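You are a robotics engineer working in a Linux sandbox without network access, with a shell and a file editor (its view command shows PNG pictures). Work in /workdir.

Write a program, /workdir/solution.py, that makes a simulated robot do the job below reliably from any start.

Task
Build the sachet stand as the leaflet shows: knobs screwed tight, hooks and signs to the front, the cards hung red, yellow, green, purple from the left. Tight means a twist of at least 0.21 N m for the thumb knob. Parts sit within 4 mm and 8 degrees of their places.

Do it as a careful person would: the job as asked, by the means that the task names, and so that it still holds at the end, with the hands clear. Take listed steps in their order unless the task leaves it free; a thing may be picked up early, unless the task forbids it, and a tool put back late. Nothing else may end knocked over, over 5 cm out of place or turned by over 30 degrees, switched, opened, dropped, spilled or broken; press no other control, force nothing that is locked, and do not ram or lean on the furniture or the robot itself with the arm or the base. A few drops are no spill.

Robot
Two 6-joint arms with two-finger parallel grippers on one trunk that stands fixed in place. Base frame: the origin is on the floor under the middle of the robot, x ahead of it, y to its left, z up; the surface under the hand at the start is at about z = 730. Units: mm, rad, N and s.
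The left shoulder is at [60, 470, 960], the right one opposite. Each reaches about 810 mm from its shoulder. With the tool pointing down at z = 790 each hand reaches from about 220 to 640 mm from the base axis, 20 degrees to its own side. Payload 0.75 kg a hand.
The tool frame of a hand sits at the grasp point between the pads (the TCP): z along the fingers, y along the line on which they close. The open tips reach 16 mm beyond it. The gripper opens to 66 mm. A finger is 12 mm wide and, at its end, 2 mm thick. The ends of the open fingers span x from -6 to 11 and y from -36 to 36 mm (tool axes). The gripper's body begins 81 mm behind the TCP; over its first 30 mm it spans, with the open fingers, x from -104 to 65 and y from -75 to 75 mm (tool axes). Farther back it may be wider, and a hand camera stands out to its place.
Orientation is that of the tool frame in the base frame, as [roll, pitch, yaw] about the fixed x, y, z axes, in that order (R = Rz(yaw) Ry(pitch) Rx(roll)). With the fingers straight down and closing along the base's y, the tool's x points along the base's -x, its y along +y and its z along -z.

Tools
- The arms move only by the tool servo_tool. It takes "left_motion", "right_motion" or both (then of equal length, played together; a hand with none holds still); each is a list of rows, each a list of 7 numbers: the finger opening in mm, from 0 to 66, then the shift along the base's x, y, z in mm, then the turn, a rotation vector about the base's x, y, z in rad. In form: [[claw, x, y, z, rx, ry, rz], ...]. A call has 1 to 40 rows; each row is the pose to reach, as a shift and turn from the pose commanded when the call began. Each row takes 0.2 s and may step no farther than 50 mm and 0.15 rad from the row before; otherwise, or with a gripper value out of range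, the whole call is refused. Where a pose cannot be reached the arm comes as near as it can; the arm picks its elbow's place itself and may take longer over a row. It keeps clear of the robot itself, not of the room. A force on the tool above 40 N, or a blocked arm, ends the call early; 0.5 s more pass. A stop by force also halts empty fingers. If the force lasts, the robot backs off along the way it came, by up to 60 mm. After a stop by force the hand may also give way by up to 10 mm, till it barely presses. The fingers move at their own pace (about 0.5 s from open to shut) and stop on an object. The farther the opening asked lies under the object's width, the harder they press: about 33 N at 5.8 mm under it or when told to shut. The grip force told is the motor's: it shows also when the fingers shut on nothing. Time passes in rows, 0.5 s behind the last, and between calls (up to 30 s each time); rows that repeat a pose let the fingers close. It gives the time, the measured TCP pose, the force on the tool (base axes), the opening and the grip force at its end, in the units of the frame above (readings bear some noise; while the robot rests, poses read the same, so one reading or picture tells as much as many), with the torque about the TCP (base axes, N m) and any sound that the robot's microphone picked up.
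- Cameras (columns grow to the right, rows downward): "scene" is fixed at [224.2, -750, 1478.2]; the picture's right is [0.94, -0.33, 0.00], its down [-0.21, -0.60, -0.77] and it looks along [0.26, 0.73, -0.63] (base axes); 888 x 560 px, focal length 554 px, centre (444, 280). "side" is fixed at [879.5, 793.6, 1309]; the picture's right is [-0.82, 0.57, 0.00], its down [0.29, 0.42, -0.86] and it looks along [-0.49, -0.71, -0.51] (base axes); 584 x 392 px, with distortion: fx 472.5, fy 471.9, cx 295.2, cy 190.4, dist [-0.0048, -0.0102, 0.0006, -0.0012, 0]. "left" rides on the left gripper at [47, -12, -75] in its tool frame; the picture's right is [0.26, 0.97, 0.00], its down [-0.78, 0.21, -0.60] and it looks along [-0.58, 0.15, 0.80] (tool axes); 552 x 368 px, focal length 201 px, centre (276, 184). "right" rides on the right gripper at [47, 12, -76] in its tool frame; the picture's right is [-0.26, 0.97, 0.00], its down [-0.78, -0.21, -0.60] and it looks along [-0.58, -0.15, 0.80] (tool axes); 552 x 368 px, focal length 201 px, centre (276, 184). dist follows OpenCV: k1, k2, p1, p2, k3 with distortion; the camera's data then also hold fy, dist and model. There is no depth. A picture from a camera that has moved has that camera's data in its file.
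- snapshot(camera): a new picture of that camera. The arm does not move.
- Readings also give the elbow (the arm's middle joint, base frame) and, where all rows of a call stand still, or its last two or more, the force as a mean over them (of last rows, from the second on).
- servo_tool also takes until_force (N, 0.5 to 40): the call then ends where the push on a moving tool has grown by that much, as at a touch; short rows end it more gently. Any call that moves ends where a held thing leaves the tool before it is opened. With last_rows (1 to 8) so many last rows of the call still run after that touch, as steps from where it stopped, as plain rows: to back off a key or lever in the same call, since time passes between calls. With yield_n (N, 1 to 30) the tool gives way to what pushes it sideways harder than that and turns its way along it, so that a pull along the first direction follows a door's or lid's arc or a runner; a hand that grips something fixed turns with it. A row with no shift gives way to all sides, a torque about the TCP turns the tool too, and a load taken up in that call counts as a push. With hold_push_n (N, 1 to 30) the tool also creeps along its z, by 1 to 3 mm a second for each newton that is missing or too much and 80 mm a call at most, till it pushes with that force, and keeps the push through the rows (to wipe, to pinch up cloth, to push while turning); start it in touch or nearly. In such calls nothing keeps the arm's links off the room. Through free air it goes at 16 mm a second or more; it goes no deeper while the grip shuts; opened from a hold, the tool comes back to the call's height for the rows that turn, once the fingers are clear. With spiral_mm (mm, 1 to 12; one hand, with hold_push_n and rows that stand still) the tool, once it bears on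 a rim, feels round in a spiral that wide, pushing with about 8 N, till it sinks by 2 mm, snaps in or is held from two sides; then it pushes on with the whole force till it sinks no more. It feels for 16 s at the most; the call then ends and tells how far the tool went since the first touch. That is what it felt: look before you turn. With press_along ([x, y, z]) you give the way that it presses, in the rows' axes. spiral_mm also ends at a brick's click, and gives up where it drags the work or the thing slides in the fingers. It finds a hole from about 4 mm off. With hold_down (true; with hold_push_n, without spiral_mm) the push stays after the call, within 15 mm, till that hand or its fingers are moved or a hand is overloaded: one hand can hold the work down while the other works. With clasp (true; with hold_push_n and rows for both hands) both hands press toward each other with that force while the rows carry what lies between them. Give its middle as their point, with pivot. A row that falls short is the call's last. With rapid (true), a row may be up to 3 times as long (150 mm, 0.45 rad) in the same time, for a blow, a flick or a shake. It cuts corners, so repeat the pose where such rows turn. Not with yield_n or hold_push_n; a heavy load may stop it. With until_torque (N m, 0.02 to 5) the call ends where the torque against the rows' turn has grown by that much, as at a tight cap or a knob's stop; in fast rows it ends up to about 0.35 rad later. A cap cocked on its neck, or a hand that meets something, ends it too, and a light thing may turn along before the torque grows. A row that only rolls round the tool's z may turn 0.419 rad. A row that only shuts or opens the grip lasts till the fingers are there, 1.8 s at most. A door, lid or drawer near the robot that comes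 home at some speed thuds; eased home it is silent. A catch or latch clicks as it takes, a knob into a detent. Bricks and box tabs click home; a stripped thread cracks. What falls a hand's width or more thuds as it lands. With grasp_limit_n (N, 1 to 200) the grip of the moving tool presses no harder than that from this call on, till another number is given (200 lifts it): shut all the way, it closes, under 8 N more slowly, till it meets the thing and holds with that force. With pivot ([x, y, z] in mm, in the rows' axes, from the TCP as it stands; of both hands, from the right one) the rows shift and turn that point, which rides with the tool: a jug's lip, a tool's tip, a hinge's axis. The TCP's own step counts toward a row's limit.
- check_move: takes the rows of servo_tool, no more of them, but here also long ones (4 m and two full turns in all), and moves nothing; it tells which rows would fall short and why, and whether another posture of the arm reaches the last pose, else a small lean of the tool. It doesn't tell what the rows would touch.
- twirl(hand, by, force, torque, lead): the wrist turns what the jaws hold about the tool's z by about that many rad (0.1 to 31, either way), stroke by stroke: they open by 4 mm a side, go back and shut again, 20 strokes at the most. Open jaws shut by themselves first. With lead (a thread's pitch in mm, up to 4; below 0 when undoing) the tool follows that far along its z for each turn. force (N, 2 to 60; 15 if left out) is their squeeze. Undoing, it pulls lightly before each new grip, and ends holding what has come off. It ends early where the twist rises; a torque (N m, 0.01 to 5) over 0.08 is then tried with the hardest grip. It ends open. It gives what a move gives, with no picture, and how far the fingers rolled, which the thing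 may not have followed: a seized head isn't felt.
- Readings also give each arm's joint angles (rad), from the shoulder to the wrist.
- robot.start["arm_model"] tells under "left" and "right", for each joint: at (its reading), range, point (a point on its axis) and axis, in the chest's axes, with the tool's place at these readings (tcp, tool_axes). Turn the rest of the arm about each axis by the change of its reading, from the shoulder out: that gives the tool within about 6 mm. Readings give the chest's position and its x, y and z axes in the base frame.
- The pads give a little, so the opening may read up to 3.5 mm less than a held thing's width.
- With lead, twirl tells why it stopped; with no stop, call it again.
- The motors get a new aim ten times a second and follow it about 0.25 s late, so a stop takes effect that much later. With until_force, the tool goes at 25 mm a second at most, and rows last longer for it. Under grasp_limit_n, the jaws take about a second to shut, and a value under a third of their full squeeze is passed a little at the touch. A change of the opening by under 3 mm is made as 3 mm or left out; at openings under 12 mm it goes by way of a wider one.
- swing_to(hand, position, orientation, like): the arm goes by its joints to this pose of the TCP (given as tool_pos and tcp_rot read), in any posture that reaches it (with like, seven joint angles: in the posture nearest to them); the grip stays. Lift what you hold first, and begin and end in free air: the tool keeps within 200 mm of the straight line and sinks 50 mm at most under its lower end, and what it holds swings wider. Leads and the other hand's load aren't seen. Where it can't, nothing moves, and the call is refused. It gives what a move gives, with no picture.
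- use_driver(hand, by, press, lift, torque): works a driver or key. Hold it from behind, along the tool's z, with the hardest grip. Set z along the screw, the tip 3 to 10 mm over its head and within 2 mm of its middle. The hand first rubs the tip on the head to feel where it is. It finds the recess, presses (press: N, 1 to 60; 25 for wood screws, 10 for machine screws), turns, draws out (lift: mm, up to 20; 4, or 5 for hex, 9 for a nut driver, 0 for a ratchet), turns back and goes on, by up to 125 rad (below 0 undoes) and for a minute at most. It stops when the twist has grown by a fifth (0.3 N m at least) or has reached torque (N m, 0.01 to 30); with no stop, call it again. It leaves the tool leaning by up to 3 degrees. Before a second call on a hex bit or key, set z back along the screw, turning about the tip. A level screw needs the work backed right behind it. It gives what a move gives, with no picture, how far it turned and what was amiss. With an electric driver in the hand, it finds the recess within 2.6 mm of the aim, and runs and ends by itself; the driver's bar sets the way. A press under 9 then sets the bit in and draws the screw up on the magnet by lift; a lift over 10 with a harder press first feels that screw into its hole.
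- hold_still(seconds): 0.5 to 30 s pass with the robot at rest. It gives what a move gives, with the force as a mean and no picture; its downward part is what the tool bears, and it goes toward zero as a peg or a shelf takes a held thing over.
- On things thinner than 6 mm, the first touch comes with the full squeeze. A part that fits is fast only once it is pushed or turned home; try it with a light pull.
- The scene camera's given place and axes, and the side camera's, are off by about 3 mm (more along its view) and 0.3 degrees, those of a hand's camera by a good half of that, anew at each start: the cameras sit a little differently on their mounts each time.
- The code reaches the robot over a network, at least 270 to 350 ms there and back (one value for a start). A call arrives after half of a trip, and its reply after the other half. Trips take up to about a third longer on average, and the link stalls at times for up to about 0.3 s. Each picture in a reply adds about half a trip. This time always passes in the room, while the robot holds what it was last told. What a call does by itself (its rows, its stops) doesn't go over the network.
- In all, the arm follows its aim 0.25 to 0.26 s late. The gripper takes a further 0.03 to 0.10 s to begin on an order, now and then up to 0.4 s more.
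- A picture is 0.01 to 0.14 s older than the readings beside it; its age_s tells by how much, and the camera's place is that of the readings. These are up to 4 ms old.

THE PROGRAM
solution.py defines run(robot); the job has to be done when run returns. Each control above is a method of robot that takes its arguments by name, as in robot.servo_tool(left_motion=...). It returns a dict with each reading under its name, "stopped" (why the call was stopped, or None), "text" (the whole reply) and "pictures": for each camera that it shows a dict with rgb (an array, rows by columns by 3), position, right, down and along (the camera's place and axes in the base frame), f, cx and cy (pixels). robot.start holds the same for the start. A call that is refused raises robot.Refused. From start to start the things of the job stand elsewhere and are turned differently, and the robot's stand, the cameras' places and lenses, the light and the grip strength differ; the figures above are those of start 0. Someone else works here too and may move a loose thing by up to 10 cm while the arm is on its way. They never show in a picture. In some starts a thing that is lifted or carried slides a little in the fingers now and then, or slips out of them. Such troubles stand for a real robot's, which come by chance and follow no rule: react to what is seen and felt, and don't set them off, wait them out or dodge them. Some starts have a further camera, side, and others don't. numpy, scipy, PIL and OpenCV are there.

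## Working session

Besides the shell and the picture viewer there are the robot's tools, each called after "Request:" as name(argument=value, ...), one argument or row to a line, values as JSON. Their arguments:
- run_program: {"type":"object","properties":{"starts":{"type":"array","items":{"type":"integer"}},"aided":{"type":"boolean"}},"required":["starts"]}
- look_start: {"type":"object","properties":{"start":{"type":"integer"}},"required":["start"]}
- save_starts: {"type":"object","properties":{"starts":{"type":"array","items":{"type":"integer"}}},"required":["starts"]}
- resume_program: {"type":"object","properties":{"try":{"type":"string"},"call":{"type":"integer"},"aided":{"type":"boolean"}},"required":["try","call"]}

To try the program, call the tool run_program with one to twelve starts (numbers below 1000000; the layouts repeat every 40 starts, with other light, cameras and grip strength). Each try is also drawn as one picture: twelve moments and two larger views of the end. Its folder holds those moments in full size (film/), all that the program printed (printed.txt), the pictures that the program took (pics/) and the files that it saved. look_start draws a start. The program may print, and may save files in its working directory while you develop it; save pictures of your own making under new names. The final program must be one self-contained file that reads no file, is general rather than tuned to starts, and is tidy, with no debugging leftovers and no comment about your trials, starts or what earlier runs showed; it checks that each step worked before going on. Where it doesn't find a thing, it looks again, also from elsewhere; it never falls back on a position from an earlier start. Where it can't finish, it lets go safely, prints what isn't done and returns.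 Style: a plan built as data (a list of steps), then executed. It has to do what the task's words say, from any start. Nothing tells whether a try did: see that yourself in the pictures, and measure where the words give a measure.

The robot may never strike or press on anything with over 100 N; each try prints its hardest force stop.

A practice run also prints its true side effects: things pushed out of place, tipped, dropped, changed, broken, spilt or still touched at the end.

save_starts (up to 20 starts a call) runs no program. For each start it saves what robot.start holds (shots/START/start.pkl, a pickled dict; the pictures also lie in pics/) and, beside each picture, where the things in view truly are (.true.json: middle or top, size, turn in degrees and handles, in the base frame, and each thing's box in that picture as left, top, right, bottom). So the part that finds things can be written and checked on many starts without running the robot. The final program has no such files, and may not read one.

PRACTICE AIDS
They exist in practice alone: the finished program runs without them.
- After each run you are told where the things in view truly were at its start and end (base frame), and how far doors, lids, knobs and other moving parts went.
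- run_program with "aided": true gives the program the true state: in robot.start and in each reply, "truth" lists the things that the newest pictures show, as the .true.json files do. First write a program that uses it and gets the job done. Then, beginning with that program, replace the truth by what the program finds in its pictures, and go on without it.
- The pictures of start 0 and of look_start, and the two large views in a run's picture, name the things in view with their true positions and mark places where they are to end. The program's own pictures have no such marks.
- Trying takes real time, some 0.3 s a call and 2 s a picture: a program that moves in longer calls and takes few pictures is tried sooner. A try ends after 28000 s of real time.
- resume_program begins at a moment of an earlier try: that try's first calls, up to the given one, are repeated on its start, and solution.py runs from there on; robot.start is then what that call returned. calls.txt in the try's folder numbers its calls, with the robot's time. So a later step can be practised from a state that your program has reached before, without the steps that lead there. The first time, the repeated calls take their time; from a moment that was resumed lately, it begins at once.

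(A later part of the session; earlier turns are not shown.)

View /workdir/v/m.png

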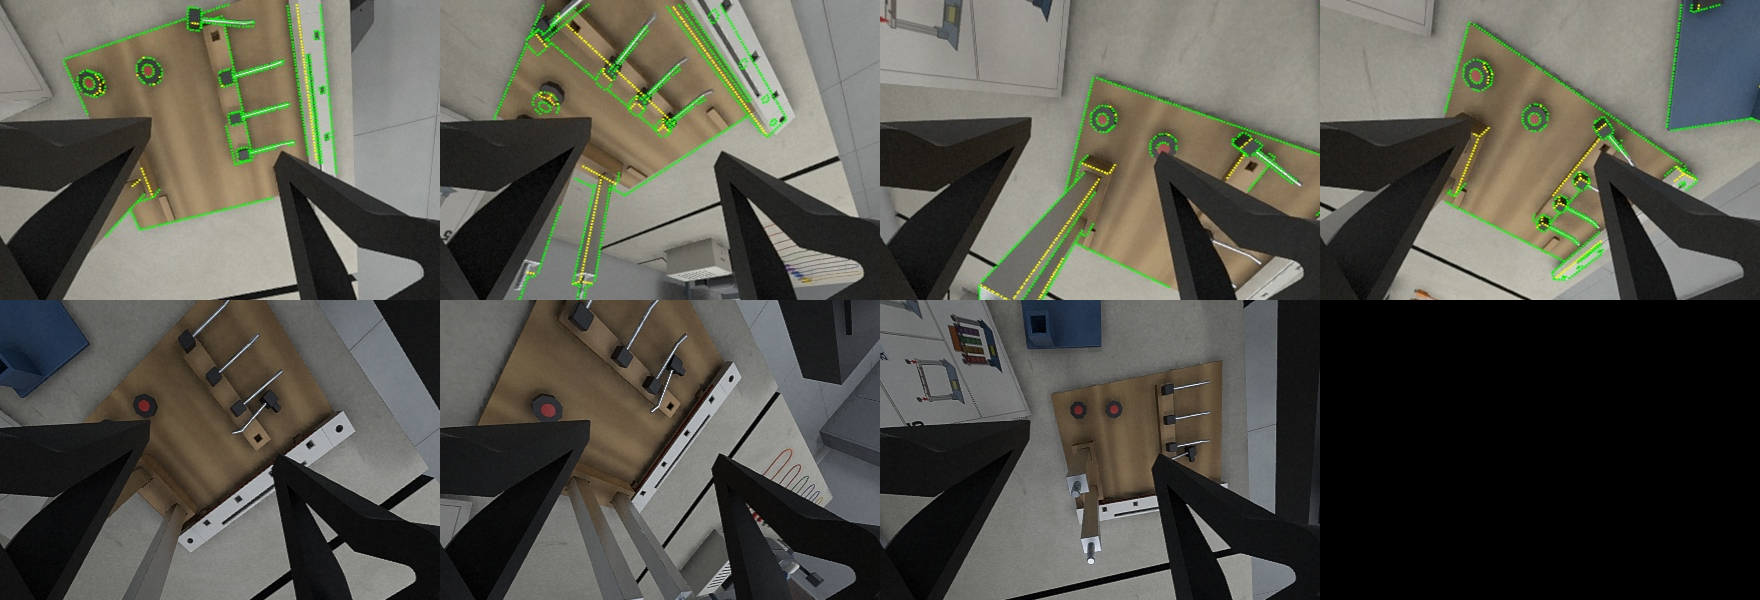

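```bash
cd /workdir; ls; ls src dev; wc -l src/*.py
```

```text
L
build.py
dev
mont.py
pics
runs
shots
solution.py
src
start0
summ.py
v
dev:
__pycache__
base.py
cal1.py
cal2.py
cal3.py
cams17.pkl
core.py
dry.py
err1.py
fit17.pkl
hooks.py
kin.py
layouts.pkl
par.json
shapes0.py
surv.py
t_mat.py
x1.py
x10.py
x11.py
x12.py
x2.py
x3.py
x4.py
x5.py
x6.py
x7.py
x8.py
x9.py

src:
a_maths.py
b_kinematics.py
c_shape.py
d_parts.py
e_picture.py
f_estimate.py
g_arm.py
h_cell.py
i_find.py
j_hands.py
k_foot.py
l_seat.py
m_ways.py
n_bar.py
o_knobs.py
p_cards.py
z_job.py
    98 src/a_maths.py
    70 src/b_kinematics.py
   144 src/c_shape.py
   122 src/d_parts.py
   108 src/e_picture.py
   320 src/f_estimate.py
   146 src/g_arm.py
   259 src/h_cell.py
   312 src/i_find.py
    61 src/j_hands.py
   190 src/k_foot.py
   155 src/l_seat.py
    79 src/m_ways.py
    42 src/n_bar.py
    60 src/o_knobs.py
    29 src/p_cards.py
    19 src/z_job.py
  2214 total
```

```bash
cd /workdir; cat src/a_maths.py src/b_kinematics.py src/c_shape.py src/d_parts.py
```

```text
"""Builds the sachet stand with both arms, guided by the hand cameras."""
from dataclasses import dataclass, field, replace
from itertools import takewhile

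import cv2
import numpy as np
from scipy.spatial.transform import Rotation

rad, deg, norm = np.radians, np.degrees, np.linalg.norm
X, Y, Z = np.eye(3)
HANDS = ("left", "right")
OTHER = {"left": "right", "right": "left"}
TABLE = 730.0


# ---------------------------------------------------------------- rigid motions

def pose(p=(0, 0, 0), R=None):
    T = np.eye(4)
    T[:3, 3] = p
    if R is not None:
        T[:3, :3] = R
    return T


def skew(w):
    return np.array([[0, -w[2], w[1]], [w[2], 0, -w[0]], [-w[1], w[0], 0.0]])


def turn(w):
    angle = norm(w)
    if angle < 1e-12:
        return np.eye(3)
    K = skew(np.asarray(w) / angle)
    return np.eye(3) + np.sin(angle) * K + (1 - np.cos(angle)) * K @ K


def Rx(a):
    c, s = np.cos(a), np.sin(a)
    return np.array([[1, 0, 0], [0, c, -s], [0, s, c]])


def Ry(a):
    c, s = np.cos(a), np.sin(a)
    return np.array([[c, 0, s], [0, 1, 0], [-s, 0, c]])


def Rz(a):
    c, s = np.cos(a), np.sin(a)
    return np.array([[c, -s, 0], [s, c, 0], [0, 0, 1]])


def rotvec(R):
    return Rotation.from_matrix(R).as_rotvec()


def inv(T):
    return pose(-T[:3, :3].T @ T[:3, 3], T[:3, :3].T)


def apply(T, points):
    return np.asarray(points, float) @ T[:3, :3].T + T[:3, 3]


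def adjoint(T):
    A = np.zeros((6, 6))
    A[:3, :3] = A[3:, 3:] = T[:3, :3]
    A[:3, 3:] = skew(T[:3, 3]) @ T[:3, :3]
    return A


def unit(v):
    return np.asarray(v, float) / (norm(v, axis=-1, keepdims=True) + 1e-12)


def wrap(a):
    return (a + np.pi) % (2 * np.pi) - np.pi


def yaw_of(T):
    return np.arctan2(T[1, 0], T[0, 0])


def flat(x, y, z, yaw):
    return pose((x, y, z), Rz(yaw))


def shifted(T, d):
    return pose(T[:3, 3] + d, T[:3, :3])


def difference(A, B):
    """The shift and the turn, in base axes, that take pose A to pose B."""
    return B[:3, 3] - A[:3, 3], rotvec(B[:3, :3] @ A[:3, :3].T)


def angle_between(a, b):
    return deg(np.arccos(np.clip(unit(a) @ unit(b), -1, 1)))


# ---------------------------------------------------------------- the arms' build

SIDE = {"left": -1, "right": 1}
LOWEST = np.array([-3.054, -1.815, 0.25, -3.054, 0.15, -3.054])
HIGHEST = np.array([3.054, 1.222, 3.107, 3.054, 2.199, 3.054])
UPPER_ARM, FOREARM, HAND = np.array([59.55, 0, 300]), 300.0, 199.7
DOWN = np.diag([-1.0, 1, -1])


def shoulder(hand):
    return np.array([60, -470.0 * SIDE[hand], 960])


def links(hand, q):
    """The poses of the upper arm, the forearm and the tool, then a point on each joint's axis and that axis."""
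    s, base = SIDE[hand], shoulder(hand)
    waist = Rz(s * q[0])
    upper = waist @ Ry(q[1])
    elbow = base + upper @ UPPER_ARM
    fore = upper @ Ry(q[2])
    wrist = elbow + FOREARM * fore[:, 2]
    rolled = fore @ Rz(s * q[3])
    bent = rolled @ Ry(q[4])
    tool = pose(wrist + HAND * bent[:, 2], bent @ Rz(s * q[5]))
    axes = np.array([s * Z, waist[:, 1], waist[:, 1], s * fore[:, 2], rolled[:, 1], s * bent[:, 2]])
    return pose(base, upper), pose(elbow, fore), tool, np.array([base, base, elbow, wrist, wrist, wrist]), axes


def forward(hand, q):
    return links(hand, q)[2]


def jacobian(hand, q, point):
    """How each joint shifts a point (base frame) that rides on the tool, and how it turns the tool."""
    pivots, axes = links(hand, q)[3:]
    return np.vstack([np.cross(axes, point - pivots).T, axes.T])


def inverse(hand, T):
    """The joint angles for a tool pose, elbow up; the arm is left straight where the pose lies too far."""
    s, w = SIDE[hand], T[:3, 3] - HAND * T[:3, 2] - shoulder(hand)
    upper, kink = norm(UPPER_ARM), np.arctan2(UPPER_ARM[0], UPPER_ARM[2])
    cosine = (w @ w - upper ** 2 - FOREARM ** 2) / (2 * upper * FOREARM)
    fold = np.arccos(max(cosine, -1)) if cosine < 1 else 1 - cosine
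    q1, q3 = np.arctan2(w[1], w[0]), fold + kink
    q2 = np.arctan2(np.hypot(w[0], w[1]), w[2]) - np.arctan2(FOREARM * np.sin(fold), upper + FOREARM * np.cos(fold)) - kink
    M = (Rz(q1) @ Ry(q2 + q3)).T @ T[:3, :3]
    return np.array([s * q1, q2, q3, s * np.arctan2(M[1, 2], M[0, 2]), np.arccos(np.clip(M[2, 2], -1, 1)),
                     s * np.arctan2(M[2, 1], -M[2, 0])])


def joint_room(q):
    """How far the nearest joint is from its limit."""
    return min((q - LOWEST).min(), (HIGHEST - q).min())


def gravity_load(hand, q):
    """The arm's own weight on each joint, as a share of the most that it can be."""
    _, _, tool, pivots, axes = links(hand, q)
    middles = np.array([(pivots[1] + pivots[2]) / 2, (pivots[2] + pivots[3]) / 2, (pivots[3] + tool[:3, 3]) / 2])
    borne = np.array([[0, 0, 0], [1, 1, 1], [0, 1, 1], [0, 0, 1], [0, 0, 1], [0, 0, 0]])
    levers = borne @ middles - borne.sum(1)[:, None] * pivots
    return (levers[:, 0] * axes[:, 1] - levers[:, 1] * axes[:, 0]) / [1, 1300, 550, 100, 100, 1]


def leaning(point, toward=0.0, tilt=0.0, roll=0.0):
    """A tool pose whose fingers lean from straight down toward an azimuth, rolled about their own axis."""
    return pose(point, Rz(toward) @ Ry(-tilt) @ DOWN @ Rz(roll))


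# ---------------------------------------------------------------- shapes

MATERIALS = ("any", "blue", "wood", "dark", "white", "red", "yellow", "green", "purple", "steel")


def boxes_from(extents):
    """Boxes from their ranges along x, y and z. A box is five rows: its middle, its three axes and its half sizes."""
    extents = np.asarray(extents, float)
    axes = np.tile(np.eye(3), (len(extents), 1, 1))
    return np.concatenate([extents.mean(2)[:, None], axes, np.abs(np.diff(extents)).transpose(0, 2, 1) / 2], 1)


def placed(T, boxes):
    return np.concatenate([apply(T, boxes[:, :1]), boxes[:, 1:4] @ T[:3, :3].T, boxes[:, 4:]], 1)


def corners(boxes):
    signs = np.array([[x, y, z] for x in (-1, 1) for y in (-1, 1) for z in (-1, 1)])
    return boxes[:, :1] + (signs * boxes[:, 4:]) @ boxes[:, 1:4]


def separation(ours, theirs, enough=40.0):
    """For each of our boxes, about how far it is from the nearest of theirs; below zero where they overlap."""
    spans = [(np.abs(b[:, 1:4]) * b[:, 4, :, None]).sum(1) for b in (ours, theirs)]
    apart = (np.abs(ours[:, None, 0] - theirs[None, :, 0]) - spans[0][:, None] - spans[1][None]).max(2)
    i, j = np.nonzero(apart < enough)
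    a, b = ours[i], theirs[j]
    crossed = np.cross(a[:, 1:4, None], b[:, None, 1:4]).reshape(-1, 9, 3)
    lengths = norm(crossed, axis=2, keepdims=True)
    axes = np.concatenate([a[:, 1:4], b[:, 1:4], crossed / np.maximum(lengths, 1e-6)], 1).transpose(0, 2, 1)
    gaps = np.abs((a[:, :1] - b[:, :1]) @ axes) - a[:, 4:] @ np.abs(a[:, 1:4] @ axes) - b[:, 4:] @ np.abs(b[:, 1:4] @ axes)
    gaps[:, 0, 6:][lengths[..., 0] < 1e-3] = -np.inf
    out = np.full(len(ours), enough)
    np.minimum.at(out, i, gaps[:, 0].max(1))
    return out


class Shape:
    """A rigid thing: convex solids, which hide what lies behind them, and edges to look for."""

    def __init__(self):
        self.solids, self.boxes, self.parts = [], np.zeros((0, 5, 3)), []
        self.cache, self.spots = None, np.zeros((0, 7))

    def paint(self, points, normal, material):
        """Spots that show a material to whoever faces them; with no normal, to all sides."""
        rest = np.tile(np.r_[normal, MATERIALS.index(material)], (len(points), 1))
        self.spots = np.vstack([self.spots, np.c_[points, rest]])
        return self

    def edge(self, a, b, face1, face2, material, radius=0.0, weight=1.0):
        """The faces are given as vectors from the edge across them; a radius makes it a rod's outline."""
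        a, b = np.asarray(a, float), np.asarray(b, float)
        length = norm(b - a)
        trim = min(0.7, length / 8) if length > 4 else 0.0
        count = max(1, round(length - 2 * trim))
        along = trim + (np.arange(count) + 0.5) / count * (length - 2 * trim)
        points = a + np.outer(along / length, b - a)
        rest = np.r_[(b - a) / length, face1, face2, MATERIALS.index(material), radius, weight, len(self.parts)]
        self.parts.append(np.hstack([points, np.tile(rest, (count, 1))]))
        return self

    def prism(self, outline, low, high, material, T=np.eye(4), weight=1.0, skip=""):
        """A convex, anticlockwise outline drawn out along z; skip names edges to leave out: b(ottom), t(op), s(ide)."""
        outline = np.asarray(outline, float)
        count, middle, R = len(outline), outline.mean(0), T[:3, :3]
        rise = R[:, 2] * (high - low)
        bottom = apply(T, np.c_[outline, np.full(count, low)])
        normals, offsets = [R[:, 2], -R[:, 2]], [R[:, 2] @ (bottom[0] + rise), -R[:, 2] @ bottom[0]]
        for i in range(count):
            a, b = bottom[i], bottom[(i + 1) % count]
            out = unit(np.cross(b - a, R[:, 2]))
            normals.append(out)
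            offsets.append(out @ a)
            across = 2 * out * (out @ (apply(T, np.r_[middle, low]) - a))
            if material and "b" not in skip:
                self.edge(a, b, rise, across, material, weight=weight)
            if material and "t" not in skip:
                self.edge(a + rise, b + rise, -rise, across, material, weight=weight)
            if material and "s" not in skip:
                self.edge(a, a + rise, b - a, bottom[i - 1] - a, material, weight=weight)
        self.solids.append((np.array(normals), np.array(offsets)))
        extent = np.c_[np.c_[outline.min(0), outline.max(0)].T, [low, high]].T
        self.boxes = np.concatenate([self.boxes, placed(T, boxes_from([extent]))])
        return self

    def box(self, middle, size, material, **options):
        (x, y, z), (w, d, h) = middle, np.asarray(size) / 2
        return self.prism(rectangle(x, y, 2 * w, 2 * d), z - h, z + h, material, **options)

    def loop(self, outline, z, material, T=np.eye(4), inside=True, weight=1.0):
        """The rim of a hole or of a printed patch; the material lies inside it or around it."""
        points = apply(T, np.c_[outline, np.full(len(outline), z)])
        for a, b in zip(points, np.roll(points, -1, 0)):
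            across = unit(np.cross(T[:3, 2], b - a))
            across = across * (across @ (points.mean(0) - a)) * (2 if inside else -2)
            self.edge(a, b, across, across, material, weight=weight)
        return self

    def rod(self, a, b, radius, material="any", weight=1.0, solid=True):
        for side in (radius, -radius):
            self.edge(a, b, np.zeros(3), np.zeros(3), material, side, weight)
        if solid:
            axis = unit(np.subtract(b, a))
            side = unit(np.cross(axis, X if abs(axis[0]) < 0.9 else Y))
            T = pose(a, np.c_[side, np.cross(axis, side), axis])
            self.prism(ring(0, 0, radius, 6), 0, norm(np.subtract(b, a)), None, T)
        return self

    def turned_to(self, eye):
        """The spots that face an eye in the shape's frame."""
        normals = self.spots[:, 3:6]
        return self.spots[(unit(eye - self.spots[:, :3]) * normals).sum(1) >= 0.3 * norm(normals, axis=1)]

    @property
    def samples(self):
        if self.cache is None:
            self.cache = np.vstack(self.parts)
        return self.cache


def rectangle(x, y, width, depth):
    return np.array([[-1, -1], [1, -1], [1, 1], [-1, 1]]) * [width / 2, depth / 2] + [x, y]


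def ring(x, y, radius, count=16, phase=0.0):
    a = phase + np.arange(count) * 2 * np.pi / count
    return np.c_[x + radius * np.cos(a), y + radius * np.sin(a)]


def hidden(eye, points, solids, skin=0.25):
    """Which points the solids hide from the eye; all in one frame."""
    out = np.zeros(len(points), bool)
    rays = points - eye
    for normals, offsets in solids:
        gap = offsets - skin - normals @ eye
        rate = rays @ normals.T
        t = gap / np.where(np.abs(rate) < 1e-9, 1e-9, rate)
        enter = np.where(rate < 0, t, 0).max(1)
        leave = np.where(rate >= 0, t, 1).min(1)
        out |= enter < leave
    return out


# ---------------------------------------------------------------- the things of the job; each one's front faces its own -y

UPRIGHT = pose(R=Rx(np.pi / 2))
SOCKETS = [(-135, 30), (135, 30)]
PLATE_TOP, SOCKET_TOP, HOLDER_TOP, HOLDER_Y = 6.0, 50.0, 18.5, -47.0
POST_LENGTH, STUD_TOP, BAR_THICKNESS = 200.0, 226.0, 14.0
HOOK_HOLES, HOOK_Y, SLOT_Y = (-93, -31, 31, 93), -7.0, 10.0
WIRE = np.array([[0, -7, 10], [0, -54, 10.3], [0, -68.5, 15.5]])
CARD_HOLE = np.array([[-8, 122], [8, 122], [8, 132.3], [0, 140.6], [-8, 132.3]])
COLOURS = ("red", "yellow", "green", "purple")


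def lattice(xs, ys, zs):
    return np.array([(x, y, z) for x in xs for y in ys for z in zs], float)


def foot_shape():
    shape = Shape().box((0, 0, PLATE_TOP / 2), (304, 124, PLATE_TOP), "blue")
    shape.paint(lattice((-135, -70, 70, 135), (-45, -5), [PLATE_TOP]), Z, "blue").paint(lattice((-60, 0, 60), [45], [PLATE_TOP]), Z, "blue")
    shape.paint(lattice((-30, 0, 30), [HOLDER_Y], [HOLDER_TOP]), Z, "dark")
    for x, y in SOCKETS:
        shape.prism(rectangle(x, y, 31, 31), PLATE_TOP, SOCKET_TOP, "blue", skip="b", weight=0.5)
        shape.loop(rectangle(x, y, 21, 21), SOCKET_TOP, "any", inside=False, weight=0.5)
    shape.prism(rectangle(0, HOLDER_Y, 89, 18), PLATE_TOP, HOLDER_TOP, "dark")
    return shape.loop(rectangle(0, HOLDER_Y, 71, 5), HOLDER_TOP, "dark", weight=0.4)


def bar_shape():
    shape = Shape().box((0, 0, BAR_THICKNESS / 2), (298, 34, BAR_THICKNESS), "any")
    shape.paint(lattice((-114, -62, 0, 62, 114), [-5], [BAR_THICKNESS]), Z, "white").paint(lattice((-112, 112), [9], [BAR_THICKNESS]), Z, "white")
    shape.paint(lattice((-90, -30, 30, 90), [-17], [7]), -Y, "red")
    for x, _ in SOCKETS:
        shape.loop(ring(x, 0, 4.6), BAR_THICKNESS, "white", inside=False)
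    for x in HOOK_HOLES:
        shape.loop(rectangle(x, HOOK_Y, 8.3, 8.3), BAR_THICKNESS, "white", inside=False)
    shape.loop(rectangle(0, SLOT_Y, 150.8, 4.6), BAR_THICKNESS, "white", inside=False)
    return shape.loop(rectangle(0, 7, 220, 6), 17, "red", UPRIGHT)


def post_shape():
    shape = Shape().box((0, 0, POST_LENGTH / 2), (20, 20, POST_LENGTH), "any")
    for side in (X, Y, -X, -Y):
        shape.paint(lattice([0], [0], (20, 60, 100, 140, 180)) + 10 * side, side, "steel")
    return shape.rod((0, 0, POST_LENGTH), (0, 0, STUD_TOP), 4).loop(ring(0, 0, 3.8, 10), STUD_TOP, "any")


def hook_shape():
    shape = Shape().box((0, 0, 9), (14, 14, 18), "dark").box((0, 0, -6), (7, 7, 12), "any", weight=0.5)
    shape.rod(WIRE[0], WIRE[1], 2).rod(WIRE[1], WIRE[2], 2).paint(np.linspace((0, -16, 10), WIRE[1], 5), 0 * Z, "steel")
    shape.paint(lattice((-3, 3), (-3, 3), [18]), Z, "dark")
    for side in (X, Y, -X):
        shape.paint(lattice([0], [0], (5, 13)) + 7 * side, side, "dark")
    return shape.edge(WIRE[2] - 1.5 * X, WIRE[2] + 1.5 * X, 9 * Y, 9 * Y, "any")


def knob_shape():
    shape = Shape().prism(ring(0, 0, 15, 8, np.pi / 8), 4.5, 16, "dark").prism(ring(0, 0, 8, 8), 0, 4.5, None)
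    shape.paint(np.c_[ring(0, 0, 3, 4), [16] * 4], Z, "red").paint(np.c_[ring(0, 0, 11, 6), [16] * 6], Z, "dark")
    return shape.loop(ring(0, 0, 7), 16, "red")


def card_shape(colour):
    shape = Shape().box((0, 0, 75), (42, 1.5, 150), colour)
    for side in (Y, -Y):
        shape.paint(lattice((-14, 14), [0], (45, 75, 105, 120, 140)) + 0.75 * side, side, colour)
    return shape.loop(CARD_HOLE, 0, colour, UPRIGHT, inside=False)


def sign_shape(width, height):
    return Shape().box((0, 0, height / 2), (width, 4, height), "any")


def tray_shape(middle, racks):
    shape = Shape().box((*middle, 4), (260, 300, 8), "wood")
    shape.paint(lattice((-115, -40, 40, 115), (-135, -60, 60, 135), [8]) + (*middle, 0), Z, "wood")
    for x, y, width, depth, top in racks:
        shape.prism(rectangle(x, y, width, depth), 8, top, "wood", skip="b", weight=0.35)
    return shape


SHAPES = {
    "edge": Shape().edge(-450 * Y, 450 * Y, 50 * X, 50 * X, "any"),
    "foot": foot_shape(), "bar": bar_shape(), "plate": sign_shape(70, 52), "header": sign_shape(150, 62),
    "left tray": tray_shape((15, -110), [(0, 0, 108.5, 38, 43), (44, -155, 174, 26, 22)]),
    "right tray": tray_shape((0, 20), [(0, 125, 253, 27, 38), (0, 0, 169, 22, 22), (0, -90, 88.5, 22, 22)]),
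    **{f"post {i}": post_shape() for i in (1, 2)}, **{f"knob {i}": knob_shape() for i in (1, 2)},
    **{f"hook {i}": hook_shape() for i in (1, 2, 3, 4)}, **{f"{c} card": card_shape(c) for c in COLOURS}}


# ---------------------------------------------------------------- the room that an arm takes

FINGER = [((-3, 9), (0, 3), (2, 16)), ((-9, 12), (0, 8), (-16, 2)), ((-16, 17), (1, 15), (-36, -16)),
          ((-23, 31), (3, 24), (-62, -36)), ((-22, 22), (3, 25), (-80, -62))]
FINGER_OUTLINES = [
    [(-3, 0, 16), (10, 0, 16), (-3, 3, 16), (10, 3, 16), (-24, 4, -56), (-24, 22, -56), (19, 4, -40), (20, 20, -40),
     (21, 24, -62), (21, 4, -62)],
    [(x, y, z) for x, z in [(18, -40), (27, -46), (31, -52), (31.5, -57), (28, -61), (20, -62)] for y in (4, 23)],
    [(x, y, z) for x in (-22, 21.5) for y in (4, 25) for z in (-58, -78)]]
FINGER_EDGES = [((9.7, 2.2, 12.8), (17.7, 16.6, -24.9), (-8, -2, -2)), ((8, -0.4, 15), (-1, -0.6, 14.4), (0, 2, -10)),
                ((-2, -0.1, 9.4), (-18.9, 4.3, -39.6), (8, 3, 0))]
GRIPPER_BODY = boxes_from([((-22, 22), (-75, 75), (-102, -80)), ((20, 66), (-25, 25), (-102, -73)),
                           ((-105, -20), (-24, 24), (-138, -98)), ((-45, 38), (-32, 32), (-225, -102))])
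UPPER_ARM_BOXES = boxes_from([((-30, 30), (-40, 40), (0, 300)), ((-30, 90), (-40, 40), (270, 335))])
FOREARM_BOXES = boxes_from([((-30, 30), (-35, 35), (0, 300))])
TRUNK_FRONT = 178.0
BEAM = Shape().prism(rectangle(TRUNK_FRONT - 219, 0, 438, 1220), 780, 834, None)
TRUNK = np.concatenate([BEAM.boxes, boxes_from([((-240, -170), (-35, 35), (834, 1700))])])


def gripper_boxes(gap):
    fingers = [(x, [s * (gap / 2 + v) for v in y], z) for s in (-1, 1) for x, y, z in FINGER]
    return np.concatenate([boxes_from(fingers), GRIPPER_BODY])


def fingers_shape(gap):
    shape = Shape()
    for mirror in ([1, -1, 1], [1, 1, 1]):
        for a, b, face in np.array(FINGER_EDGES):
            shape.edge((a + gap / 2 * Y) * mirror, (b + gap / 2 * Y) * mirror, face * mirror, face * mirror, "dark")
    return shape
```

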